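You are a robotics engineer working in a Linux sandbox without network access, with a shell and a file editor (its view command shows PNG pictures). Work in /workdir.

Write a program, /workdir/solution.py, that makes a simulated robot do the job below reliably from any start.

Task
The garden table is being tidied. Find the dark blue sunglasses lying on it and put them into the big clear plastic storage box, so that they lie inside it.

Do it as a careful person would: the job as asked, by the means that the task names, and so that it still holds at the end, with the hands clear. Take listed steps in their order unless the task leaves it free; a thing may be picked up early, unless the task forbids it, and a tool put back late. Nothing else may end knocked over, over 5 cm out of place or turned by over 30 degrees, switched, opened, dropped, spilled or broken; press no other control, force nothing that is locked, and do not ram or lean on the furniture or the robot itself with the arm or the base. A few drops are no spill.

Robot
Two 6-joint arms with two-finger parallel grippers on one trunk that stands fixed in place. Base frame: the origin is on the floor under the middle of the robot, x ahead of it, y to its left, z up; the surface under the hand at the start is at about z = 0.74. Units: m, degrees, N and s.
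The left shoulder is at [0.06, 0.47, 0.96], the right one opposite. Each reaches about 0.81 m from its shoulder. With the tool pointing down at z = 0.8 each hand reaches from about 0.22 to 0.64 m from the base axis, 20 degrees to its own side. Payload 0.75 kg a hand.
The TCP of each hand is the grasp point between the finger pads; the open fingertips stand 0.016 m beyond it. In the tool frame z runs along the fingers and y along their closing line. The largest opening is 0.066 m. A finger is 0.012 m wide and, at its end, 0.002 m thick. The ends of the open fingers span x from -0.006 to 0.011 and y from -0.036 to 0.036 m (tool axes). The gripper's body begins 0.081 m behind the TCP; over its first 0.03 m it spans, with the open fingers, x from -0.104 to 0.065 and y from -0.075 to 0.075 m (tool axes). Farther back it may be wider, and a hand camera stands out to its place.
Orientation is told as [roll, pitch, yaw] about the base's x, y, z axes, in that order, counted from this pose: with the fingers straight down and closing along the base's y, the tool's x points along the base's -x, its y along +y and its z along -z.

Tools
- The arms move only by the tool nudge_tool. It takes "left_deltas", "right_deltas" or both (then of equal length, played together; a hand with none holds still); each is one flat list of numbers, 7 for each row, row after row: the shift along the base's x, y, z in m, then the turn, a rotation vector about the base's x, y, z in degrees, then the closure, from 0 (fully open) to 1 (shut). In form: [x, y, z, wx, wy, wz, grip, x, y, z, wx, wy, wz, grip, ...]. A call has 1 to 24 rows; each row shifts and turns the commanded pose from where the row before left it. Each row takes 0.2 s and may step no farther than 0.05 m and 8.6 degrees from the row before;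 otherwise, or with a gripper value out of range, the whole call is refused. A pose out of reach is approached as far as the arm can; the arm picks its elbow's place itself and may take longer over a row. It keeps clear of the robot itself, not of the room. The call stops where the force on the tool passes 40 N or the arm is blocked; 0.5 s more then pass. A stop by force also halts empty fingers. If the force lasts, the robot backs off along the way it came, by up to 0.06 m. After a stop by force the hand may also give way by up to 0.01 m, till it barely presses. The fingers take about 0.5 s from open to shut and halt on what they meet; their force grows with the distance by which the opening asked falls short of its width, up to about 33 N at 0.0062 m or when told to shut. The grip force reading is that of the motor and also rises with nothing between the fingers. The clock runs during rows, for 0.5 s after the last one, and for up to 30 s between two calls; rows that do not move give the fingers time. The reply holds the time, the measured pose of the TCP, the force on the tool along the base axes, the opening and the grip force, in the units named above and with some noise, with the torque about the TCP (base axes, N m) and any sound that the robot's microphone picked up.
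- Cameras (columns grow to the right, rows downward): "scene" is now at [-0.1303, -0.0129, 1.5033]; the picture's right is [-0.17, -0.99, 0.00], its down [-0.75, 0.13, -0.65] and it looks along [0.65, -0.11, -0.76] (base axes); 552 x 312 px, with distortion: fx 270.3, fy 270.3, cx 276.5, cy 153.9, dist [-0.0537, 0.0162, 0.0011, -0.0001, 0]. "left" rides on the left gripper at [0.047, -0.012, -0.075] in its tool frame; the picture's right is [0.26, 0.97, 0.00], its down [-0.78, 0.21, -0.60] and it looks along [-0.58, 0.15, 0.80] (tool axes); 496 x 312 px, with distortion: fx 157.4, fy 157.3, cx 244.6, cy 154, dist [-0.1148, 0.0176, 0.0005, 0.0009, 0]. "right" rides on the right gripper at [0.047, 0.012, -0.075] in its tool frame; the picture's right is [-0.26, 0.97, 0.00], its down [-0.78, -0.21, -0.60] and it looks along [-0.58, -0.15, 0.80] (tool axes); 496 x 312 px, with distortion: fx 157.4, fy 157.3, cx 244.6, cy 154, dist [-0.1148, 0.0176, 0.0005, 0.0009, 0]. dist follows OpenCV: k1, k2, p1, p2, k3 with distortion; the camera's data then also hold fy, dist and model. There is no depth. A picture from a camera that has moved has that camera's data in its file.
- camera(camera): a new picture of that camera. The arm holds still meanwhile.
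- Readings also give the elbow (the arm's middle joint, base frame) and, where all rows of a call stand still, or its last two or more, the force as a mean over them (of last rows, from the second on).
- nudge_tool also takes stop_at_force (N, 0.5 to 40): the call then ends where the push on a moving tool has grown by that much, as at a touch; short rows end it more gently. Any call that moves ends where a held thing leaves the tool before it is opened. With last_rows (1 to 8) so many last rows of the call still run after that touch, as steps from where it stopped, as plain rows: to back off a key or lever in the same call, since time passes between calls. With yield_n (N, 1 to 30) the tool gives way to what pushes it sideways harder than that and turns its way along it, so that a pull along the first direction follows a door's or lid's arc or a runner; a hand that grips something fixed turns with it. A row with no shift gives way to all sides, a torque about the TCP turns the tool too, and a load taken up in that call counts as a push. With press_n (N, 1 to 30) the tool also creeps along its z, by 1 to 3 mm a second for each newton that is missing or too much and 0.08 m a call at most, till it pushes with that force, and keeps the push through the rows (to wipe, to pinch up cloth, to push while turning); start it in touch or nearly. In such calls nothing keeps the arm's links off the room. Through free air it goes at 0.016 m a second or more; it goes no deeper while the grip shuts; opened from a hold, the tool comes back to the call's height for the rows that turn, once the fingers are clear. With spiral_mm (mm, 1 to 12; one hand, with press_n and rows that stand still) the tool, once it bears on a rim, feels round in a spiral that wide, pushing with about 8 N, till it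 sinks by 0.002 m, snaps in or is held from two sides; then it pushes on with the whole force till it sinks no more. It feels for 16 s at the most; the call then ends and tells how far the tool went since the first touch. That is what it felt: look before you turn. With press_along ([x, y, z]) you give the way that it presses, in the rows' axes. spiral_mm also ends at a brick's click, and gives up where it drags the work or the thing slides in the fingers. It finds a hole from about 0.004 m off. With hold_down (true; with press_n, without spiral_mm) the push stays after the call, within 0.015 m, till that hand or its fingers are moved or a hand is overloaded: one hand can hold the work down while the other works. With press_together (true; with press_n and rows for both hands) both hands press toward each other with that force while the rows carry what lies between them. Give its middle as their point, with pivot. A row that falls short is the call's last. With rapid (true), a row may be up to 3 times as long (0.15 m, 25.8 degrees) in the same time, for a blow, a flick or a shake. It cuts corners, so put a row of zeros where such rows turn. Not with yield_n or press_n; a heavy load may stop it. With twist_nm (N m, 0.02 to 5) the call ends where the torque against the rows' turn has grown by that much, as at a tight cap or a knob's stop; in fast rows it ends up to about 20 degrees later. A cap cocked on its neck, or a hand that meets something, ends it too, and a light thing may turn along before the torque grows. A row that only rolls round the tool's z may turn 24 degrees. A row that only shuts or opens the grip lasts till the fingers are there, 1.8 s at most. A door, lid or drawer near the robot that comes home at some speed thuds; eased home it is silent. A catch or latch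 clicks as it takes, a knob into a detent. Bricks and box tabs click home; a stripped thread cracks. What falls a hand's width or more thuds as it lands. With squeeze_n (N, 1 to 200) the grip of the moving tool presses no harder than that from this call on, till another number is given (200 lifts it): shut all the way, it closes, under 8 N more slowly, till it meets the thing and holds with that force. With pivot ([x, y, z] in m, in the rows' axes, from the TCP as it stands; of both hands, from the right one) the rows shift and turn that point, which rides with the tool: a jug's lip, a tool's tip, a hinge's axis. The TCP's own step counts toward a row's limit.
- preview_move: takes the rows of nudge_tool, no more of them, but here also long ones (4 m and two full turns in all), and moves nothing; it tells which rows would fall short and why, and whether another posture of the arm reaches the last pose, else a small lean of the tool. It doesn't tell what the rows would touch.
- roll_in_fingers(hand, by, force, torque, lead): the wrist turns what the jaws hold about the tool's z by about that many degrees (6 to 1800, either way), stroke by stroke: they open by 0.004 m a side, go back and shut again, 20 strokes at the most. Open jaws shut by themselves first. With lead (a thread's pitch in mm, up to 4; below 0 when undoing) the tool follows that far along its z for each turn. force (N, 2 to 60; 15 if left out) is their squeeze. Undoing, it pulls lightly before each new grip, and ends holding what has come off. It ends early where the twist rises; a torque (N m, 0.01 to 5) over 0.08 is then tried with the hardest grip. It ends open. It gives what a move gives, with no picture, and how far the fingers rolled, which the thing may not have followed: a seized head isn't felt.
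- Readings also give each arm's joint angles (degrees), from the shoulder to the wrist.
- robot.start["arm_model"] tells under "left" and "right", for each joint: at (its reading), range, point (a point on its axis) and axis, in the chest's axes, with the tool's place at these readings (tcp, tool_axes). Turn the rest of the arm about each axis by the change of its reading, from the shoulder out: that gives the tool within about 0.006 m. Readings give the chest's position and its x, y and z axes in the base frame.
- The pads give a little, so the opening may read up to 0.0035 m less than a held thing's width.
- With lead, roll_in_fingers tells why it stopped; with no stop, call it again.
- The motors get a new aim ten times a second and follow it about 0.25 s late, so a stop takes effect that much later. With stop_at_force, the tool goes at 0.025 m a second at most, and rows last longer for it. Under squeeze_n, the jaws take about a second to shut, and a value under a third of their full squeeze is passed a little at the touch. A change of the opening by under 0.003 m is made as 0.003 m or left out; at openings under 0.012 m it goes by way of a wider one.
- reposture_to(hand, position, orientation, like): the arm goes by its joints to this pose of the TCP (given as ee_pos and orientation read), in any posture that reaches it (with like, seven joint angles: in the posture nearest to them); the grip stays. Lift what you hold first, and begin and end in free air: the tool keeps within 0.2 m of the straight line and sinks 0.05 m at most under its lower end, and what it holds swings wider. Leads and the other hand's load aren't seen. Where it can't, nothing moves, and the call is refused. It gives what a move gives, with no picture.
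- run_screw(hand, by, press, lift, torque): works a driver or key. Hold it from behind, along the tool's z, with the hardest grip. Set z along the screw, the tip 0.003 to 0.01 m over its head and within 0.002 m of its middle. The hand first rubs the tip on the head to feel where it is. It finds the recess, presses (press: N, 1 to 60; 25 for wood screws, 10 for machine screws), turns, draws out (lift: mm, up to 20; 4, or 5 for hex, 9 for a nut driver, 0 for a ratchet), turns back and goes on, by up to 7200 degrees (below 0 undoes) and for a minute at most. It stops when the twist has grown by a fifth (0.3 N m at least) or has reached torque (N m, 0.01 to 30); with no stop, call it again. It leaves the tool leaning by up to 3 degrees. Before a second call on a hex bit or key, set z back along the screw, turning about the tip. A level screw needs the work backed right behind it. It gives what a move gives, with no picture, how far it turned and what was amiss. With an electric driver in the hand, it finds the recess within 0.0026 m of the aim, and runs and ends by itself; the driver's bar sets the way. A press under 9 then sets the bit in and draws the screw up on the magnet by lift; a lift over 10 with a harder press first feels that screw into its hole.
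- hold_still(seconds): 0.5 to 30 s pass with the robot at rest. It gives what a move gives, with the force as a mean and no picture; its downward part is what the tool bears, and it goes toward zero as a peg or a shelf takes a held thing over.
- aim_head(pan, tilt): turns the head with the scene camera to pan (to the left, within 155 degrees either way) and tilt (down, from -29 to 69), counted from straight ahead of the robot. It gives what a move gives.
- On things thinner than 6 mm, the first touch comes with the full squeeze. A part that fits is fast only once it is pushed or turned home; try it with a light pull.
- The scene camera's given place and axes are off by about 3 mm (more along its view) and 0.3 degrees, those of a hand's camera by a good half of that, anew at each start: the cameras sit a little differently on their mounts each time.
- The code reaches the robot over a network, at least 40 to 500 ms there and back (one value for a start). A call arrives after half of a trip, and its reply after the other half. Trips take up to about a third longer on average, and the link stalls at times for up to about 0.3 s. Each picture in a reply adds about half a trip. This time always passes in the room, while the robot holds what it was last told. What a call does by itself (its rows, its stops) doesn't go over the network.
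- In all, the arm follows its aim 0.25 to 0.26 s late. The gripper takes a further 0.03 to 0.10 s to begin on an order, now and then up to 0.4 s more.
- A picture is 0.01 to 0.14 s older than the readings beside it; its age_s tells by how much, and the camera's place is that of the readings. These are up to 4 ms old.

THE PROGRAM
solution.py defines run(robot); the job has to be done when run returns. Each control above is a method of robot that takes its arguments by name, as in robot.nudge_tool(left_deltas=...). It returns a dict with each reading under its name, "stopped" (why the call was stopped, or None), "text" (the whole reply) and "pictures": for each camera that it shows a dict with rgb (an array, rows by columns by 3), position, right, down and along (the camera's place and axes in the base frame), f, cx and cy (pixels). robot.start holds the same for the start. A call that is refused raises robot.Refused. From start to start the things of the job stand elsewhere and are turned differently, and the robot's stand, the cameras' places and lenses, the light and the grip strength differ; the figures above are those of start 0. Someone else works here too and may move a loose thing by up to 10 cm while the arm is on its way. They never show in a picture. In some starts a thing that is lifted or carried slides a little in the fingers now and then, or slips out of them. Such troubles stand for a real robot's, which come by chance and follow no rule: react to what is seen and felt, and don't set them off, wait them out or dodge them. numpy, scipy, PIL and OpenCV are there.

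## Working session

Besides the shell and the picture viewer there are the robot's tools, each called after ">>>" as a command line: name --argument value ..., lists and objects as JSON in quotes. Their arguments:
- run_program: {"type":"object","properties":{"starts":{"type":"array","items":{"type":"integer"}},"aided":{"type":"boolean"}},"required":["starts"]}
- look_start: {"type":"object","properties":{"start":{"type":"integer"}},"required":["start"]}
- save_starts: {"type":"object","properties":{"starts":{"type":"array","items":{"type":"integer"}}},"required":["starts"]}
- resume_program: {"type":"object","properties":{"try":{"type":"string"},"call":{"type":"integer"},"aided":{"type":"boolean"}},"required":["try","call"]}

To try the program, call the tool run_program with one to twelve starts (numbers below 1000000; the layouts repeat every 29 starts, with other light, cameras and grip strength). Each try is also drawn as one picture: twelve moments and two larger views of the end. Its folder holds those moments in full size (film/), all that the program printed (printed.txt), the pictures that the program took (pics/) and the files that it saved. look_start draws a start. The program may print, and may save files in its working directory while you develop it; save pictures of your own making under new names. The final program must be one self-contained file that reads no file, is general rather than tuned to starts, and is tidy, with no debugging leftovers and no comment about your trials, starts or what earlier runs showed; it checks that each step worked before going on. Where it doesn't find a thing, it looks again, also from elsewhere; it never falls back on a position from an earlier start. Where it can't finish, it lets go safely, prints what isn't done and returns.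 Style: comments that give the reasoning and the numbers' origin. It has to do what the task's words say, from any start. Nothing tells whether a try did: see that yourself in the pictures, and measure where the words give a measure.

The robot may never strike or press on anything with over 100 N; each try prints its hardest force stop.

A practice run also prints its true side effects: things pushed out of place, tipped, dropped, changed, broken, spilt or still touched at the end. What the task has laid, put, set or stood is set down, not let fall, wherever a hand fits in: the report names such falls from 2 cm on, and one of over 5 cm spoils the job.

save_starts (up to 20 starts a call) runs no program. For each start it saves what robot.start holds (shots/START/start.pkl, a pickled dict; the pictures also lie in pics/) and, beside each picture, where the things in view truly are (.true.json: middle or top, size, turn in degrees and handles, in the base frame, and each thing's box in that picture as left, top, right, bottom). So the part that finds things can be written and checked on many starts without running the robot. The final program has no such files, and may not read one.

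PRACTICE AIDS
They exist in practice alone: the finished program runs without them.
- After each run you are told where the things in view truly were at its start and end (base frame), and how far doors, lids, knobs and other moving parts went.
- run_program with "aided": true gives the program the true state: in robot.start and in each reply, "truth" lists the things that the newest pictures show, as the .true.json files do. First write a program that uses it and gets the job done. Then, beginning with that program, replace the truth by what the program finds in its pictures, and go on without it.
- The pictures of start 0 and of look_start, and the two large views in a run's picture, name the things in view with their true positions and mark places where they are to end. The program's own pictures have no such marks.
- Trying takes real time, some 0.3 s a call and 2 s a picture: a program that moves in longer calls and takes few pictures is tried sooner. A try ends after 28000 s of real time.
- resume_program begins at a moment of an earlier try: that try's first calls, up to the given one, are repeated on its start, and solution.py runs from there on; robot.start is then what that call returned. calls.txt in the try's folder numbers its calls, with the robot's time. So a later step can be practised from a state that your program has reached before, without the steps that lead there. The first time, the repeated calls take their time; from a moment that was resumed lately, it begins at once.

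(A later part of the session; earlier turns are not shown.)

View /workdir/runs/007_start11/film.png

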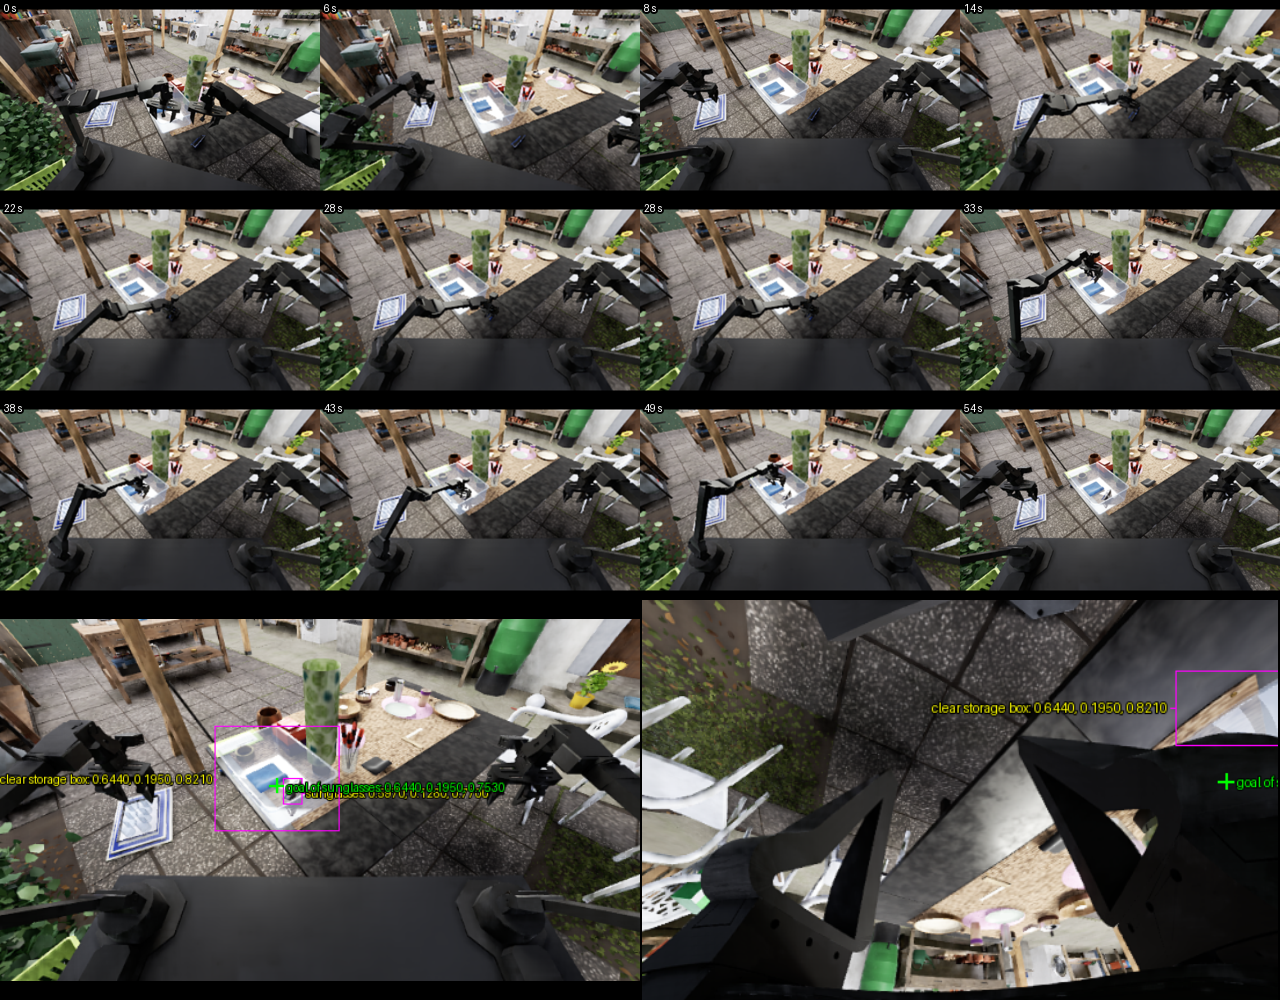

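```bash
cd /workdir && ls && ls runs && cat dev/core.py
```

```text
dev
pics
runs
shots
solution.py
start0
view
002_start1
003_start0
004_start0
005_start1
005_start10
005_start11
005_start12
005_start2
005_start3
005_start4
005_start5
005_start6
005_start7
005_start8
005_start9
006_start13
006_start14
006_start15
006_start16
006_start17
006_start18
006_start19
006_start29
006_start37
006_start44
006_start47
006_start60
007_start0
007_start11
"""Put the dark blue sunglasses into the clear storage box.

The head camera finds the box, the bare part of the table and the sunglasses.
A hand then homes in on them with its own camera and grips them across their
folded depth. Reaching the box's floor takes a nearly stretched arm, so if no
arm can serve both places, one arm first sets the sunglasses down on bare
table where the other can take them. After every setback the robot looks again.

A pose is [x, y, z, roll, pitch, yaw] in m and degrees, as the robot reads it.
"""
import itertools
from collections import namedtuple

import cv2
import numpy as np
from scipy import ndimage, optimize, spatial
from scipy.spatial.transform import Rotation

# ---- The things (m) ---------------------------------------------------------
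TABLE_Z = 0.74                          # from the task
GLASSES_SIZE = (0.136, 0.047, 0.040)    # folded: length, depth, height
BOX_FLOOR_Z = TABLE_Z + 0.010           # it stands on a mat; plus its own bottom
BOX_RIM_Z = TABLE_Z + 0.156
BOX_RIM = np.array([0.238, 0.160])      # half length and width, over the lip
BOX_FOOT = np.array([0.205, 0.125])     # the walls taper to this
BOX_LIP = 0.010                         # half the width of the lip

# ---- The robot --------------------------------------------------------------
TRUNK_FRONT_X, TRUNK_TOP_Z = 0.15, 0.92
TRUNK_HIDES_X = 0.24                    # the head sees no table nearer than this
TIP_AHEAD, TIP_SIDE = 0.016, 0.036      # open fingertips from the TCP
# Balls [x, y, z, radius] that cover the open hand, in the tool frame. Inside
# the given bounds it is a cross: rail along y, camera at +x, bracket at -x.
HAND_BALLS = np.array(
    [[0, s * y, z, r] for s in (-1, 1)                              # fingers
     for y, z, r in ((0.034, 0.008, 0.008), (0.042, -0.02, 0.014), (0.05, -0.05, 0.02))]
    + [[x, y, -0.091, 0.022] for x in (-0.02, 0.02) for y in (-0.055, 0, 0.055)]
    + [[0.048, 0, -0.085, 0.02], [-0.082, 0, -0.122, 0.026],        # camera, bracket
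       [0, 0, -0.14, 0.04], [0, 0, -0.2, 0.05]]                     # wrist
    + [[x, 0, 0, 0.025] for x in (-0.048, 0.048)])                  # the sunglasses

# ---- The way of working -----------------------------------------------------
SQUEEZE_N = 10          # ample for some 30 g, and gentle on a plastic frame
TOUCH_N = 4             # well above the force reading's noise of about 1 N
GRIP_HEIGHT = 0.025     # TCP over the table: bridge and temples lie on the pads
FAR_LOOK, NEAR_LOOK = 0.11, 0.05    # back along the fingers, from the grip
HIGH = 0.235            # from here, hanging sunglasses clear the rim by 6 cm
LOW_CARRY = 0.055       # the arm sags 2 cm of this; a slip falls only the rest
MIN_GAP = 0.015         # the hand is off its reading by about 1 cm
MIN_REACH = 0.008       # keeps the elbow some 20 degrees from straight
ROUNDS = 10             # looks and grips in all, before giving up

Glasses = namedtuple("Glasses", "xy yaw length width")


class Setback(Exception):
    """A step didn't work out; the next round starts from a new look."""


def wrap(angle, period=360.0):
    return (angle + period / 2) % period - period / 2


def heading(degrees):
    angle = np.radians(degrees)
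    return np.stack([np.cos(angle), np.sin(angle)], -1)


def at_height(xy, z):
    return np.concatenate([xy, np.broadcast_to(z, xy.shape[:-1])[..., None]], -1)


def tool_axes(poses):
    """The tool's x, y and z as columns; at zero angles it points down."""
    turn = Rotation.from_euler("xyz", np.reshape(poses[..., 3:], (-1, 3)), degrees=True)
    return (turn.as_matrix() * [-1, 1, -1]).reshape(poses.shape[:-1] + (3, 3))


def backed(poses, distance):
    """The poses drawn back along their fingers."""
    result = np.array(poses, float)
    result[..., :3] -= distance * tool_axes(result)[..., 2]
    return result


def between(start, end, count):
    return np.linspace(start, end, count + 1)[1:]


# =============================================================================
# Seeing
# =============================================================================
def project(picture, points):
    """Pixel (column, row) of base-frame points, with OpenCV's lens model."""
    ray = points - np.asarray(picture["position"])
    depth = ray @ picture["along"]
    u = ray @ picture["right"] / np.maximum(depth, 0.01)
    v = ray @ picture["down"] / np.maximum(depth, 0.01)
    k1, k2, p1, p2, k3 = picture["dist"]
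    r2 = np.minimum(u * u + v * v, 25.0)        # far outside any picture
    gain = 1 + r2 * (k1 + r2 * (k2 + r2 * k3))
    column = (u * gain + 2 * p1 * u * v + p2 * (r2 + 2 * u * u)) * picture["f"] + picture["cx"]
    row = (v * gain + 2 * p2 * u * v + p1 * (r2 + 2 * v * v)) * picture["fy"] + picture["cy"]
    return np.where(depth > 0.01, column, -9.0), row


def sample(picture, image, points, outside=np.nan):
    """The values of a one-channel image where the points show in it."""
    column, row = project(picture, points)
    return ndimage.map_coordinates(image, [row, column], order=1, cval=outside)


def grid(low, high, cell):
    axes = (np.arange(a, b, cell) for a, b in zip(low, high))
    return np.stack(np.meshgrid(*axes, indexing="ij"), -1)


def blur(image, sigma):
    return cv2.GaussianBlur(np.asarray(image, np.float32), (0, 0), sigma)


def disc(radius):
    size = 2 * int(round(radius)) + 1
    return cv2.getStructuringElement(cv2.MORPH_ELLIPSE, (size, size))


def balanced(picture):
    """The picture without its colour cast: the darkest two fifths of any view
    here are the black robot and the black table, which have no hue."""
    rgb = blur(picture["rgb"], 0.7)
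    grey = rgb.mean(2)
    dark = rgb[(grey > np.percentile(grey, 10)) & (grey <= np.percentile(grey, 40))] + 2
    return rgb * np.median(dark[:, 1:2] / dark, axis=0) if len(dark) else rgb


def blue_places(picture, points):
    """Which points show blue. The frame is 30 to 65 % bluer than red or green,
    sky shining in the table or the box's plastic at most about 10 %."""
    rgb = balanced(picture)
    other = rgb[..., :2].max(2)
    return sample(picture, (rgb[..., 2] - other) / (other + 15), points, 0.0) > 0.15


def find_glasses(picture, low, high, surface_z, cell):
    """Blue shapes of the sunglasses' size between two corners, likeliest first.

    The picture is laid onto the plane of the frame's upper bars, where the
    folded sunglasses are an oblong outline, whichever side they rest on.
    """
    xy = grid(low, high, cell)
    blue = blue_places(picture, at_height(xy, surface_z + 0.032)).astype(np.uint8)
    # Solid blue twice as wide as the sunglasses is something else, like cloth.
    solid = cv2.morphologyEx(blue, cv2.MORPH_OPEN, disc(GLASSES_SIZE[1] / cell))
    blue[cv2.dilate(solid, disc(0.025 / cell)) > 0] = 0
    # Highlights break the outline; pieces up to 3 cm apart belong together.
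    labels, count = ndimage.label(cv2.dilate(blue, disc(0.015 / cell)))
    found = []
    for label in range(1, count + 1):
        points = xy[(labels == label) & (blue > 0)]
        area = len(points) * cell ** 2
        if area < 0.0012:                   # the bars alone cover about 30 cm2
            continue
        centre, (length, width), yaw = cv2.minAreaRect((1000 * points).astype(np.float32))
        if length < width:
            length, width, yaw = width, length, yaw + 90
        # A slanting view adds up to their height; a finger may hide an end.
        if 95 < length < 185 and 20 < width < min(100, 0.8 * length):
            found.append((area, Glasses(np.array(centre) / 1000, yaw, length / 1000, width / 1000)))
    return [glasses for _, glasses in sorted(found, key=lambda item: -item[0])]


class Box:
    """The box's place; its own axes run along and across it."""

    def __init__(self, x, y, yaw):
        self.xy, self.yaw = np.array([x, y]), yaw
        self.axes = heading(np.array([yaw, yaw + 90]))

    def outside(self, xy, half):
        """Signed distance out of a centred rectangle with 3 cm round corners."""
        excess = np.abs((xy - self.xy) @ self.axes.T) - half + 0.03
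        return np.linalg.norm(np.maximum(excess, 0), axis=-1) + np.minimum(excess.max(-1), 0) - 0.03

    def wall_distance(self, points):
        z = points[..., 2]
        up = np.clip((z - BOX_FLOOR_Z) / (BOX_RIM_Z - BOX_FLOOR_Z), 0, 1)[..., None]
        level = self.outside(points[..., :2], BOX_FOOT + up * (BOX_RIM - BOX_LIP - BOX_FOOT))
        return np.hypot(np.maximum(np.abs(level) - BOX_LIP, 0), np.maximum(z - BOX_RIM_Z, 0))

    def holds(self, xy):
        return self.outside(xy, BOX_FOOT) < 0


def outline_contrast(picture, image, boxes, offset, samples):
    """For boxes [x, y, yaw]: how much brighter the image is just inside their
    outline than outside, -1 to 1. A wall that faces the camera ends the outline
    at its foot, any other at its rim."""
    camera = np.asarray(picture["position"])
    centre, axes = boxes[:, :2], (heading(boxes[:, 2]), heading(boxes[:, 2] + 90))
    spread = np.linspace(-0.85, 0.85, samples)[:, None, None]       # not the corners
    sides = []
    for axis, sign in itertools.product((0, 1), (-1, 1)):
        normal = sign * axes[axis]
        slope = (BOX_RIM - BOX_FOOT)[axis] / (BOX_RIM_Z - BOX_FLOOR_Z)
        faces = ((camera[:2] - centre) * normal).sum(1) > BOX_RIM[axis] + slope * (camera[2] - BOX_RIM_Z)
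        half = np.where(faces[:, None], BOX_FOOT, BOX_RIM)
        edge = centre + normal * half[:, [axis]] + spread * axes[1 - axis] * half[:, [1 - axis]]
        edge = at_height(edge, np.where(faces, BOX_FLOOR_Z, BOX_RIM_Z))
        out = offset * at_height(normal, np.where(faces, -1.0, 1.0))
        step = sample(picture, image, edge - out) - sample(picture, image, edge + out)
        sides.append(np.nan_to_num(np.tanh(step / 0.3)).mean(0))
    return 0.75 * np.mean(sides, 0) + 0.25 * np.min(sides, 0)       # all four count


def find_box(picture):
    """The box in a head picture, or None. Its milky plastic is both bright and
    bluish, which the mat, the paving and the black table are not."""
    red, _, blue = np.moveaxis(picture["rgb"].astype(np.float32), 2, 0)
    milky = np.maximum(blue / np.median((blue + 10) / (red + 10)) - 0.75 * red, 0)
    milky = np.minimum(milky / max(np.percentile(milky, 98), 1.0), 1.0)
    places = grid((0.3, -0.6), (1.0, 0.7), 0.025).reshape(-1, 2)    # all in reach
    boxes = np.concatenate([at_height(places, yaw) for yaw in np.arange(0, 180, 7.5)])
    scores = outline_contrast(picture, blur(milky, 2.0), boxes, 0.02, 7)
    if scores.max() < 0.55:
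        return None
    best = boxes[np.argmax(scores)]
    for sigma, offset in ((1.5, 0.012), (0.8, 0.005)):
        image = blur(milky, sigma)
        simplex = best + np.vstack([np.zeros(3), np.diag([1, 1, 250]) * offset])
        best = optimize.minimize(
            lambda box: -outline_contrast(picture, image, box[None], offset, 24)[0], best,
            method="Nelder-Mead", options=dict(initial_simplex=simplex, xatol=5e-4, fatol=1e-3)).x
    return Box(*best)


class Table:
    """The bare black part of the table, mapped from a head picture."""
    LOW, HIGH, CELL = np.array([TRUNK_HIDES_X, -0.8]), np.array([0.9, 0.5]), 0.005

    def __init__(self, picture):
        self.xy = grid(self.LOW, self.HIGH, self.CELL)
        points = at_height(self.xy, TABLE_Z)
        rgb, grey = blur(picture["rgb"], 1.0) + 10, picture["rgb"].mean(2)
        cool = np.log(rgb[..., 2] / rgb[..., 0])
        cool = sample(picture, cool - np.median(cool), points, -1.0)
        light = np.log(sample(picture, rgb[..., 1], points, 255.0))
        speckle = blur(np.abs(blur(grey, 0.5) - blur(grey, 1.5)), 1.2)
        speckle = np.log(sample(picture, speckle, points, 255.0) + 0.01)
        # Shaded paving is as dark as the table, but speckled and warmer. The
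        # weights give these cues a like spread; in them the two lie 1 apart.
        unlike = ndimage.median_filter(speckle - 0.7 * light - 8 * np.minimum(cool, 0.1), 7)
        dark = light < np.percentile(light, 12) + 1.0
        bare = dark & (unlike < np.percentile(unlike[dark], 30) + 0.6)
        # The sunglasses rest on table too; specks and narrow tongues don't count.
        glasses = cv2.dilate(blue_places(picture, points).astype(np.uint8), disc(4)) > 0
        bare = ndimage.binary_fill_holes(bare | (glasses & dark)).astype(np.uint8)
        bare = cv2.morphologyEx(bare, cv2.MORPH_CLOSE, disc(2))
        bare = cv2.morphologyEx(bare, cv2.MORPH_OPEN, disc(9))
        labels, count = ndimage.label(bare)
        if not count:
            raise Setback("no bare table is in view")
        self.bare = labels == 1 + np.argmax(np.bincount(labels.ravel())[1:])
        self._room = self._depth_inside(np.pad(self.bare, 1))[1:-1, 1:-1]
        # Beyond the bare strip stand things whose height a picture doesn't tell.
        self._crowd = self._depth_inside(np.maximum.accumulate(self.bare, 0) & ~self.bare)

    def _depth_inside(self, mask):
        return self.CELL * (ndimage.distance_transform_edt(mask) - ndimage.distance_transform_edt(~mask))

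    def _look_up(self, field, xy):
        index = np.moveaxis((xy - self.LOW) / self.CELL, -1, 0)
        return ndimage.map_coordinates(field, index.reshape(2, -1), order=1, mode="nearest").reshape(xy.shape[:-1])

    def room(self, xy):
        """Distance to the end of the bare table; negative off it."""
        return self._look_up(self._room, xy) - np.maximum(self.LOW[0] - xy[..., 0], 0)

    def crowd(self, xy):
        """How far a place lies inside the crowded part beyond the bare table."""
        return self._look_up(self._crowd, xy)


def free_floor(picture, box):
    """Places of the box's floor, and their distance to its walls and contents.
    The empty floor is pale; what lies on it is coloured or dark."""
    cell = 0.005
    xy = box.xy + grid(-BOX_FOOT, BOX_FOOT + cell, cell) @ box.axes
    rgb, points = balanced(picture), at_height(xy, BOX_FLOOR_Z)
    most = sample(picture, rgb.max(2), points, 0.0)
    least = sample(picture, rgb.min(2), points, 0.0)
    taken = (least < 0.75 * most) | (most < 0.35 * np.median(most))
    taken = ndimage.binary_opening(taken, np.ones((3, 3)))
    return xy[taken]


# =============================================================================
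# Moving
# =============================================================================
class Arm:
    """One arm: its reach, its bulk, and its commanded and measured pose."""

    def __init__(self, robot, side):
        self.robot, self.side = robot, side
< truncated lines 341-418 >
...poses) - 1, self.closure)])
            reply = self.robot.nudge_tool(**{self.side + "_deltas": rows.ravel().tolist()}, **options)
            self._read(reply)
            if reply["stopped"] or "out of reach" in reply["text"]:
                # The robot then sets its aim to as far as the tool got.
                fine = np.vstack([np.linspace(a, b, 20) for a, b in zip(poses, poses[1:])])
                miss = np.linalg.norm((fine - self.pose) * [1, 1, 1, 0.002, 0.002, 0.002], axis=1)
                self.aim = fine[np.argmin(miss)] if reply["stopped"] else self.pose.copy()
                self.trouble = reply["stopped"] or "out of reach"
                return False
            self.aim = poses[-1]
        return True

    def _path(self, goals, step):
        path = [self.aim[None]]
        for goal in goals:
            change = goal - path[-1][-1]
            # A row may turn 8.6 degrees; slow rows turn less, too.
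            count = max(np.linalg.norm(change[:3]) / step, np.linalg.norm(change[3:]) / min(7.5, 250 * step))
            path.append(between(path[-1][-1], goal, int(count) + 1))
        return np.vstack(path[1:])

    def move(self, *goals, step=0.04):
        """Go through the goals, by at most this step in each 0.2 s."""
        if not self._play(self._path(goals, step)):
            raise Setback(f"the {self.side} arm was stopped: {self.trouble}")

    def feel(self, goal):
        """Creep toward the goal; True if a touch ended the move before it."""
        return not self._play(self._path([goal], 0.01), stop_at_force=TOUCH_N)

    def set_grip(self, closure):
        self.closure = closure
        self._play(self.aim[None], squeeze_n=SQUEEZE_N)

    def holds_glasses(self):
        """Shut on them, the fingers stand about their depth apart."""
        return self.closure > 0 and 0.015 < self.width < 0.058

    def look(self):
        return self.robot.camera(camera=self.side)["pictures"][self.side]

    def rise(self):
        """Back out along the fingers to the height where the hand may travel."""
        back = (TABLE_Z + GRIP_HEIGHT + 0.9 * HIGH - self.aim[2]) / -tool_axes(self.aim)[2, 2]
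        if back > 0:
            self.move(backed(self.aim, min(back, 0.04)), step=0.012)
            if back > 0.04:
                self.move(backed(self.aim, back - 0.04))

    def park(self):
        """Wait in front of the own shoulder, out of the head camera's view."""
        place = np.array([self.shoulder[0] + 0.22, self.shoulder[1], TABLE_Z + 0.31, 0, 0, 0])
        if np.linalg.norm(self.aim - place) > 0.001:
            self.rise()
            self.move(place)


# =============================================================================
# Planning
# =============================================================================
def grip_poses(arm, xy, yaws, leans, surface_z):
    """Every combination of place, yaw and lean [roll, pitch] as a grip pose.
    A rolled hand grips higher, so that its lower fingertip stays as high."""
    xy, yaws, leans = np.atleast_2d(xy), np.atleast_1d(yaws), np.atleast_2d(leans)
    i, j, k = np.indices((len(xy), len(yaws), len(leans))).reshape(3, -1)
    z = surface_z + GRIP_HEIGHT + 0.7 * TIP_SIDE * np.abs(np.sin(np.radians(leans[k, 0])))
    return arm.unwound(np.column_stack([xy[i], z, leans[k], yaws[j]]))


def footprint(poses):
    """Points round the edge of sunglasses gripped at these poses."""
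    along, across = heading(poses[..., 5]), heading(poses[..., 5] + 90)
    return np.stack([poses[..., :2] + a * GLASSES_SIZE[0] / 2 * along + b * GLASSES_SIZE[1] / 2 * across
                     for a in (-1, 0, 1) for b in (-1, 1)], -2)


def cheapest(poses, costs):
    return poses[np.argmin(costs)] if len(poses) and np.isfinite(costs.min()) else None


def plan_grip(arm, glasses, box, table, lean=None):
    """The grip across the sunglasses with most room and least lean, or None.
    With a lean given it keeps within 10 degrees of that, so that they will
    still be about level when they are put down with it."""
    leans = np.array(list(itertools.product(range(-15, 16, 5), range(-25, 26, 5))), float)
    if lean is not None:
        leans = leans[np.abs(leans - lean).max(1) <= 10]
    poses = grip_poses(arm, glasses.xy, [glasses.yaw, glasses.yaw + 180], leans, TABLE_Z)
    off = poses[:, 3:5] - (0 if lean is None else lean)
    centres, radii = arm.balls(poses)
    # What stands beyond the bare table keeps about 5 cm from its border.
    crowding = np.maximum((table.crowd(centres[..., :2]) + radii).max(1) - 0.04, 0)
    # A roll tips the sunglasses as the fingers shut; a pitch doesn't.
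    costs = arm.visit_strain(poses, box) + (off[:, 0] / 8) ** 2 + (off[:, 1] / 14) ** 2 + (crowding / 0.02) ** 2
    return cheapest(poses, costs)


def plan_stow(arm, box, contents, leans):
    """Where in the box to put the sunglasses with one of the leans, or None."""
    places = box.xy + grid(-BOX_FOOT + 0.06, BOX_FOOT - 0.055, 0.01).reshape(-1, 2) @ box.axes
    poses = grip_poses(arm, places, box.yaw + np.arange(0, 360, 15), leans, BOX_FLOOR_Z)
    poses = poses[(arm.reach(poses) > MIN_REACH) & (np.abs(poses[:, 5] - arm.bearing(poses)) < 60)]
    poses = poses[arm.gap(poses, box) > MIN_GAP]
    if not len(poses):
        return None
    costs = arm.visit_strain(poses, box) + ((poses[:, 3:5] / 14) ** 2).sum(1)
    if len(contents):
        spare = spatial.cKDTree(contents).query(footprint(poses))[0].min(1)
        costs += (np.maximum(0.05 - spare, 0) / 0.012) ** 2
    return cheapest(poses, costs)


def plan_relay(giver, lean, taker, taker_lean, box, table):
    """The giver's pose that sets the sunglasses on bare table, well away from
    its edges and turned the way the taker wants them; or None."""
    places = table.xy[::2, ::2][table.bare[::2, ::2]]
    takes = grip_poses(taker, places, np.arange(0, 360, 10), taker_lean, TABLE_Z)
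    takes = takes[(taker.reach(takes) > MIN_REACH) & (np.abs(takes[:, 5] - taker.bearing(takes)) < 35)]
    room = table.room(footprint(takes)).min(1)
    takes, room = takes[room > 0.01], room[room > 0.01]
    if not len(takes):
        return None
    costs = taker.visit_strain(takes, box) + (np.maximum(0.06 - room, 0) / 0.015) ** 2
    gives = np.vstack([takes, takes + [0, 0, 0, 0, 0, 180]])
    gives[:, 2:5] = grip_poses(giver, (0, 0), 0, lean, TABLE_Z)[0, 2:5]
    gives = giver.unwound(gives)
    return cheapest(gives, np.tile(costs, 2) + giver.visit_strain(gives, box))


def plan_carry(arm, start, end, box, table):
    """A point on the low way between two poses that keeps the hand off the box
    and the sunglasses over the table, or None. It may swerve, and may make the
    turn early or late."""
    middle, change = (start + end) / 2, end - start
    aside = heading(np.degrees(np.arctan2(change[1], change[0])) + 90)
    choices = np.array(list(itertools.product(np.linspace(-0.09, 0.09, 7), (-0.5, -0.25, 0, 0.25, 0.5))))
    vias = np.tile(middle, (len(choices), 1))
    vias[:, :2] += choices[:, :1] * aside
    vias[:, 5] += choices[:, 1] * change[5]
    ways = np.array([np.vstack([between(start, via, 10), between(via, end, 10)]) for via in vias])
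    sagged = ways - [0, 0, 0.02, 0, 0, 0]
    costs = (arm.strain(sagged, box).mean(1) + ((choices / [0.15, 1.0]) ** 2).sum(1)
             + ((np.maximum(0.07 - table.room(ways[..., :2]), 0) / 0.03) ** 2).mean(1))
    return cheapest(vias, costs)


# =============================================================================
# The job
# =============================================================================
class Job:
    # Pan and tilt. The first view holds all the table that is in reach.
    HEAD_VIEWS = ((0, 47), (-20, 52), (20, 47))

    def __init__(self, robot):
        self.robot = robot
        self.arms = [Arm(robot, "left"), Arm(robot, "right")]
        self.head = None
        self.box = self.table = self.contents = None

    # ---- looking
    def head_picture(self, view):
        if view != self.head:
            self.robot.aim_head(pan=view[0], tilt=view[1])
            self.head = view
        return self.robot.camera(camera="scene")["pictures"]["scene"]

    def survey(self):
        """Clear the view, then map box and table. Returns the sunglasses or None."""
        for arm in self.arms:
            arm.park()
        mapped = False
        for view in self.HEAD_VIEWS:
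            picture = self.head_picture(view)
            box = None if mapped else find_box(picture)
            if box:
                self.box, self.table, self.contents = box, Table(picture), free_floor(picture, box)
                mapped = True
            if mapped:
                for glasses in find_glasses(picture, (0.2, -0.8), (0.9, 0.5), TABLE_Z, 0.003):
                    if self.on_table(glasses):
                        return glasses
        if not mapped:
            raise Setback("the box is not in view")
        return None

    def on_table(self, glasses):
        """On or by the bare table, and not something seen through the box."""
        return self.table.room(glasses.xy) > -0.12 and self.box.outside(glasses.xy, BOX_FOOT) > 0

    def look_near(self, arm, xy, surface_z):
        """The sunglasses in the hand's camera, up to 13 cm from a place, or None."""
        found = find_glasses(arm.look(), xy - 0.2, xy + 0.2, surface_z, 0.0015)
        return min(found, key=lambda glasses: np.linalg.norm(glasses.xy - xy), default=None)

    # ---- handling
    def choose(self, glasses):
        """The arm, its grip, and where it is to take the sunglasses: into the
        box (None), or to a pose on the table for the arm that reaches the box."""
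        pitches = [(0, pitch) for pitch in range(0, -26, -5)]
        for stower in sorted(self.arms, key=lambda arm: np.linalg.norm(arm.shoulder[:2] - self.box.xy)):
            stow = plan_stow(stower, self.box, self.contents, pitches)
            if stow is not None:
                break
        else:
            raise Setback("no arm reaches the floor of the box")
        grip = plan_grip(stower, glasses, self.box, self.table, stow[3:5])
        if grip is not None:
            return stower, grip, None
        for giver in sorted(self.arms, key=lambda arm: arm is stower):
            grip = plan_grip(giver, glasses, self.box, self.table)
            if grip is not None:
                relay = plan_relay(giver, grip[3:5], stower, stow[3:5], self.box, self.table)
                if relay is not None:
                    return giver, grip, relay
        raise Setback("no arm can take the sunglasses where they lie")

    def home_in(self, arm, grip, back):
        """Look from `back` above the grip; the sunglasses and the grip on them."""
        arm.move(backed(grip, back), step=0.025 if back == FAR_LOOK else 0.012)
        glasses = self.look_near(arm, grip[:2], TABLE_Z)
        if glasses is None:
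            raise Setback("the sunglasses are not under the hand")
        better = grip.copy()
        better[:2] = glasses.xy
        better[5] += wrap(glasses.yaw - grip[5], 180)
        return glasses, better

    def pick(self, glasses):
        """Grip the sunglasses; returns the arm and the relay pose or None."""
        for _ in range(4):
            arm, grip, relay = self.choose(glasses)
            for other in self.arms:
                if other is not arm:
                    other.park()
            arm.rise()
            arm.move(backed(grip, HIGH))
            planned = grip
            for back in (FAR_LOOK, NEAR_LOOK):
                glasses, grip = self.home_in(arm, grip, back)
                # More than the cameras disagree by: they were moved, so plan anew.
                if np.linalg.norm(grip[:2] - planned[:2]) > 0.03 or abs(grip[5] - planned[5]) > 20:
                    break
            else:
                self.grip(arm, grip)
                return arm, relay
        raise Setback("the sunglasses keep changing place")

    def grip(self, arm, grip):
        # The hand's camera places the sunglasses against the hand's reading,
        # and the reading trails the aim alike all the way down.
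        goal = grip.copy()
        goal[:2] += (arm.aim - arm.pose)[:2]
        arm.move(backed(goal, NEAR_LOOK), step=0.012)
        arm.feel(goal)
        print("down", arm.pose.round(4), grip.round(4))
        arm.look()
        if arm.pose[2] > grip[2] + 0.012:
            raise Setback("a finger met something on the way down")
        arm.set_grip(1.0)
        print("grip", arm.width)
        arm.look()
        if not arm.holds_glasses():
            raise Setback("the fingers didn't shut on the sunglasses")

    def carry(self, arm, *goals, step):
        arm.move(*goals, step=step)
        if not arm.holds_glasses():
            raise Setback("the sunglasses slipped out of the fingers")

    def set_down(self, arm, pose):
        """Lower the sunglasses until they bear on something, and let go."""
        self.carry(arm, backed(pose, 0.035), step=0.015)
        arm.feel(backed(pose, -0.02))
        print("set", arm.pose.round(4), pose.round(4))
        arm.look()
        arm.set_grip(0.0)
        arm.move(backed(arm.aim, 0.04), step=0.012)
        arm.move(backed(pose, FAR_LOOK + 0.02), step=0.025)

    def relay(self, arm, pose):
        up = np.array([0, 0, LOW_CARRY, 0, 0, 0])
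        via = plan_carry(arm, arm.aim + up, pose + up, self.box, self.table)
        self.carry(arm, arm.aim + up, step=0.015)
        self.carry(arm, via, pose + up, step=0.025)
        self.set_down(arm, pose)
        arm.look()

    def stow(self, arm):
        lean = arm.aim[3:5]
        pose = plan_stow(arm, self.box, self.contents, [lean + (r, p) for r in (-5, 0, 5) for p in (-10, -5, 0, 5)])
        self.carry(arm, backed(arm.aim, 0.04), step=0.015)
        self.carry(arm, backed(arm.aim, HIGH - 0.04), backed(pose, HIGH), step=0.03)
        self.head_picture(self.head)
        arm.look()
        self.carry(arm, backed(pose, 0.1), step=0.02)
        self.set_down(arm, pose)
        glasses = self.look_near(arm, pose[:2], BOX_FLOOR_Z)
        return glasses is not None and self.box.holds(glasses.xy)

    def round(self):
        glasses = self.survey()
        if glasses is None:
            raise Setback("the sunglasses are not in view")
        arm, relay = self.pick(glasses)
        if relay is not None:
            self.relay(arm, relay)
            return False
        return self.stow(arm)

    def run(self):
        done = False
        for _ in range(4):
            try:
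                done = self.round()
            except Setback as setback:
                print("Setback:", setback)
                for arm in self.arms:
                    if arm.closure:
                        arm.set_grip(0.0)
            if done:
                break
        for arm in self.arms:
            arm.park()
        print("The sunglasses lie in the box." if done else "Not done.")


def run(robot):
    Job(robot).run()
```

```bash
cd /workdir && cat dev/tail.py dev/rep.py dev/common.py dev/t1.py
```

```text
# ---- practice logging
import pickle
_run = run
class _Spy:
    def __init__(s, r):
        s._r = r; s.start = r.start; s.Refused = r.Refused; s.log = []
    def __getattr__(s, name):
        f = getattr(s._r, name)
        def g(**kw):
            out = f(**kw)
            s.log.append((name, kw, out))
            return out
        return g
def run(robot):
    spy = _Spy(robot)
    try:
        _run(spy)
    finally:
        pickle.dump((robot.start, spy.log), open('log.pkl', 'wb'))
import sys
from common import *
def rep(d,moves=True):
    start,log=pickle.load(open(d+'/log.pkl','rb'))
    for i,(n,kw,r) in enumerate(log,1):
        if n=='camera':
            g=[t for t in r.get('truth',[]) if t['name']=='sunglasses']
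            print(i,'   cam',kw['camera'],*[(t['centre'],t['yaw'],t['tilt'],t['foot_top_z']) for t in g])
        elif n=='nudge_tool' and moves:
            h='left' if 'left_deltas' in kw else 'right'
            print(i,r['time'],h[0],len(kw[h+'_deltas'])//7,r[h+'_ee_pos'],r[h+'_orientation'],'F',r[h+'_contact_force'],'w',r[h+'_width'],r[h+'_grip_force'],(r['stopped'] or '')[:110],r['text'].split('head pan, tilt')[1].split('\n',1)[1:] if not r['stopped'] else '')
if __name__=='__main__': rep('/workdir/runs/'+sys.argv[1],len(sys.argv)<3)
import pickle, json, numpy as np, cv2
def load(s):
    d=pickle.load(open(f'/workdir/shots/{s}/start.pkl','rb'))
    tr={}
    for c in ('scene','left','right'):
        for t in json.load(open(f'/workdir/shots/{s}/pics/000_{c}.true.json'))['things']:
            tr.setdefault(t['name'],t)
    return d,tr
def montage(ims,cols):
    h=max(i.shape[0] for i in ims); w=max(i.shape[1] for i in ims)
    rows=(len(ims)+cols-1)//cols
    M=np.zeros((rows*h,cols*w,3),np.uint8)
    for k,i in enumerate(ims):
        if i.ndim==2: i=np.dstack([i]*3)
        M[k//cols*h:k//cols*h+i.shape[0],k%cols*w:k%cols*w+i.shape[1]]=i
    return M
def save(p,rgb): cv2.imwrite(p,np.ascontiguousarray(rgb[...,::-1]))
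def rd(p): return cv2.imread(p)[...,::-1].copy()
def up(i,f=2): return cv2.resize(i,None,fx=f,fy=f,interpolation=cv2.INTER_CUBIC)
def gam(i,g=0.6): return (255*(i/255.)**g).astype('u1')
import glob,re
def scenes():
    out=[]
    for d in sorted(glob.glob('/workdir/runs/00[56]_start*'),key=lambda s:int(s.split('start')[-1])):
        for k,(tag,c,r) in enumerate(pickle.load(open(d+'/log.pkl','rb'))):
            out.append((int(d.split('start')[-1]),k,r['pictures'][c],{t['name']:t for t in r['truth']}))
    return out
def project(p,P):
    P=np.asarray(P,float)-p['position']
    a=P@p['along']; u=P@p['right']/a; v=P@p['down']/a
    k1,k2,p1,p2,k3=p['dist']; r2=u*u+v*v; g=1+k1*r2+k2*r2*r2
    U=(u*g+2*p1*u*v+p2*(r2+2*u*u))*p['f']+p['cx']; V=(v*g+p1*(r2+2*v*v)+2*p2*u*v)*p['fy']+p['cy']
    U=np.where(a<0.01,-99,U)
    return np.stack([U,V],-1)
def ortho(p,z,x0=0.15,x1=1.1,y0=-0.7,y1=0.6,res=0.003,img=None):
    xs=np.arange(x1,x0,-res); ys=np.arange(y1,y0,-res)
    X,Y=np.meshgrid(xs,ys,indexing='ij')
    uv=project(p,np.stack([X,Y,np.full_like(X,z)],-1)).astype('f4')
    return cv2.remap(p['rgb'] if img is None else img,uv[...,0],uv[...,1],cv2.INTER_LINEAR)
from common import *
import core as K, time, types
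ims=[]
for s,k,p,tr in scenes():
    if k: continue
    d,_=load(s%29 if s%29<20 else 0)
    job=K.Job(types.SimpleNamespace(start=d))
    t=time.time(); box=K.find_box(p); job.box=box; job.table=K.Table(p); job.contents=K.free_floor(p,box)
    G=[g for g in K.find_glasses(p,(.2,-.8),(.9,.5),.74,.003) if job.on_table(g)]; t1=time.time()-t
    arm,grip,relay=job.choose(G[0]); t2=time.time()-t-t1
    L=job.arms[0]; stow=K.plan_stow(L,box,job.contents,[(0,q) for q in range(0,-26,-5)])
    off=tr['clear storage box']['centre'][0]-.609
    uv=lambda q:(((q[0]-off-.095)+(q[1]-off+.095))/1.414,((q[0]-off-.095)-(q[1]-off+.095))/1.414)
    txt=f"{s} {len(G)} {arm.side} lean {grip[3:].round()} gap {arm.gap(grip,box):.3f} | "
    if relay is not None: txt+=f"relay uv {np.round(uv(relay),2)} yaw {relay[5]:.0f} gap {arm.gap(relay,box):.3f} | "
    print(txt+f"stow ab {((stow[:2]-box.xy)@box.axes.T).round(2)} {stow[3:].round()} gap {L.gap(stow,box):.3f} reach {L.reach(stow):.3f} t {t1:.1f} {t2:.1f}")
    im=gam(ortho(p,.74,x0=.2,x1=.9,y0=-.6,y1=.4,res=.003)); px=lambda q:(int((.4-q[1])/.003),int((.9-q[0])/.003))
    for q in job.table.xy[job.table.bare^K.ndimage.binary_erosion(job.table.bare)]: cv2.circle(im,px(q),0,(255,0,0))
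    for q in job.contents[::3]: cv2.circle(im,px(q),0,(255,0,255))
    for a,q,col in ((arm,grip,(0,255,0)),(arm,relay,(255,255,0)),(L,stow,(0,120,0))):
        if q is None: continue
        C,r=a.balls(q)
        for c,rr in zip(C[6:14],r[6:14]): cv2.circle(im,px(c),int(rr/.003),col)
        f=K.footprint(q); cv2.polylines(im,[np.array([px(f[i]) for i in (0,1,5,4)])],True,(0,0,255))
    cv2.putText(im,'%d'%(s),(5,225),0,0.6,(255,255,0),2); ims.append(im)
save('../view/a.png',montage(ims,6))
```

```bash
cd /workdir && sed -n 272,365p dev/core.py
```

```text
        return ndimage.map_coordinates(field, index.reshape(2, -1), order=1, mode="nearest").reshape(xy.shape[:-1])

    def room(self, xy):
        """Distance to the end of the bare table; negative off it."""
        return self._look_up(self._room, xy) - np.maximum(self.LOW[0] - xy[..., 0], 0)

    def crowd(self, xy):
        """How far a place lies inside the crowded part beyond the bare table."""
        return self._look_up(self._crowd, xy)


def free_floor(picture, box):
    """Places of the box's floor, and their distance to its walls and contents.
    The empty floor is pale; what lies on it is coloured or dark."""
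    cell = 0.005
    xy = box.xy + grid(-BOX_FOOT, BOX_FOOT + cell, cell) @ box.axes
    rgb, points = balanced(picture), at_height(xy, BOX_FLOOR_Z)
    most = sample(picture, rgb.max(2), points, 0.0)
    least = sample(picture, rgb.min(2), points, 0.0)
    taken = (least < 0.75 * most) | (most < 0.35 * np.median(most))
    taken = ndimage.binary_opening(taken, np.ones((3, 3)))
    return xy[taken]


# =============================================================================
# Moving
# =============================================================================
class Arm:
    """One arm: its reach, its bulk, and its commanded and measured pose."""

    def __init__(self, robot, side):
        self.robot, self.side = robot, side
        model = robot.start["arm_model"][side]
        joints = np.array(model["point"])
        self.shoulder = joints[1] + robot.start["chest position"]
        self.upper = np.linalg.norm(joints[3] - joints[1])
        self.fore = np.linalg.norm(joints[5] - joints[3])
        self.hand = np.linalg.norm(model["tcp"] - joints[5])
        self.max_bend = model["range"][5][1]
        self.closure = 0.0
        self._read(robot.start)
        self.aim = self.pose.copy()

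    # ---- geometry, for whole arrays of poses
    def bearing(self, xy):
        return np.degrees(np.arctan2(xy[..., 1] - self.shoulder[1], xy[..., 0] - self.shoulder[0]))

    def unwound(self, poses):
        """The poses with the yaw that the last joint reaches without a full turn."""
        result, bearing = np.array(poses, float), self.bearing(poses)
        result[..., 5] = bearing + wrap(result[..., 5] - bearing)
        return result

    def _links(self, poses):
        """The wrist, its distance from the shoulder, and the forearm's direction."""
        wrist = backed(poses, self.hand)[..., :3]
        line = wrist - self.shoulder
        span = np.linalg.norm(line, axis=-1)
        droop = np.arccos(np.minimum((self.fore ** 2 + span ** 2 - self.upper ** 2) / (2 * self.fore * span), 1))
        rise = np.arcsin(line[..., 2] / span) - droop
        forearm = at_height(heading(self.bearing(wrist)) * np.cos(rise)[..., None], np.sin(rise))
        return wrist, span, forearm

    def reach(self, poses):
        """Spare reach in m; a degree left in a wrist joint counts as 2 mm."""
        wrist, span, forearm = self._links(poses)
        bend = np.degrees(np.arccos(np.clip((forearm * tool_axes(poses)[..., 2]).sum(-1), -1, 1)))
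        twist = np.abs(poses[..., 5] - self.bearing(wrist))
        # The last joint ends at 175 degrees; a lean uses up some of that.
        return np.minimum(self.upper + self.fore - span,
                          0.002 * np.minimum(self.max_bend - bend, 165 - twist))

    def balls(self, poses):
        """Centres and radii of balls that cover the hand and the forearm's end."""
        hand = poses[..., None, :3] + HAND_BALLS[:, :3] @ np.swapaxes(tool_axes(poses), -1, -2)
        wrist, _, forearm = self._links(poses)
        arm = wrist[..., None, :] - np.array([[0.06], [0.12]]) * forearm[..., None, :]
        return np.concatenate([hand, arm], -2), np.append(HAND_BALLS[:, 3], [0.055, 0.045])

    def gap(self, poses, box):
        """The least distance to the box's walls and the robot's trunk."""
        centres, radii = self.balls(poses)
        trunk = np.hypot(np.maximum(centres[..., 0] - TRUNK_FRONT_X, 0),
                         np.maximum(centres[..., 2] - TRUNK_TOP_Z, 0))
        return (np.minimum(box.wall_distance(centres), trunk) - radii).min(-1)

    def strain(self, poses, box):
        """A cost for tight reach or gaps, infinite where a pose can't be used.
        Reach beyond 3 cm and gaps beyond 4.5 cm are as good as any."""
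        reach, gap = self.reach(poses), self.gap(poses, box)
        cost = (np.maximum(0.03 - reach, 0) / 0.015) ** 2 + (np.maximum(0.045 - gap, 0) / 0.012) ** 2
        return np.where((reach > MIN_REACH) & (gap > MIN_GAP), cost, np.inf)

    def visit_strain(self, poses, box):
```

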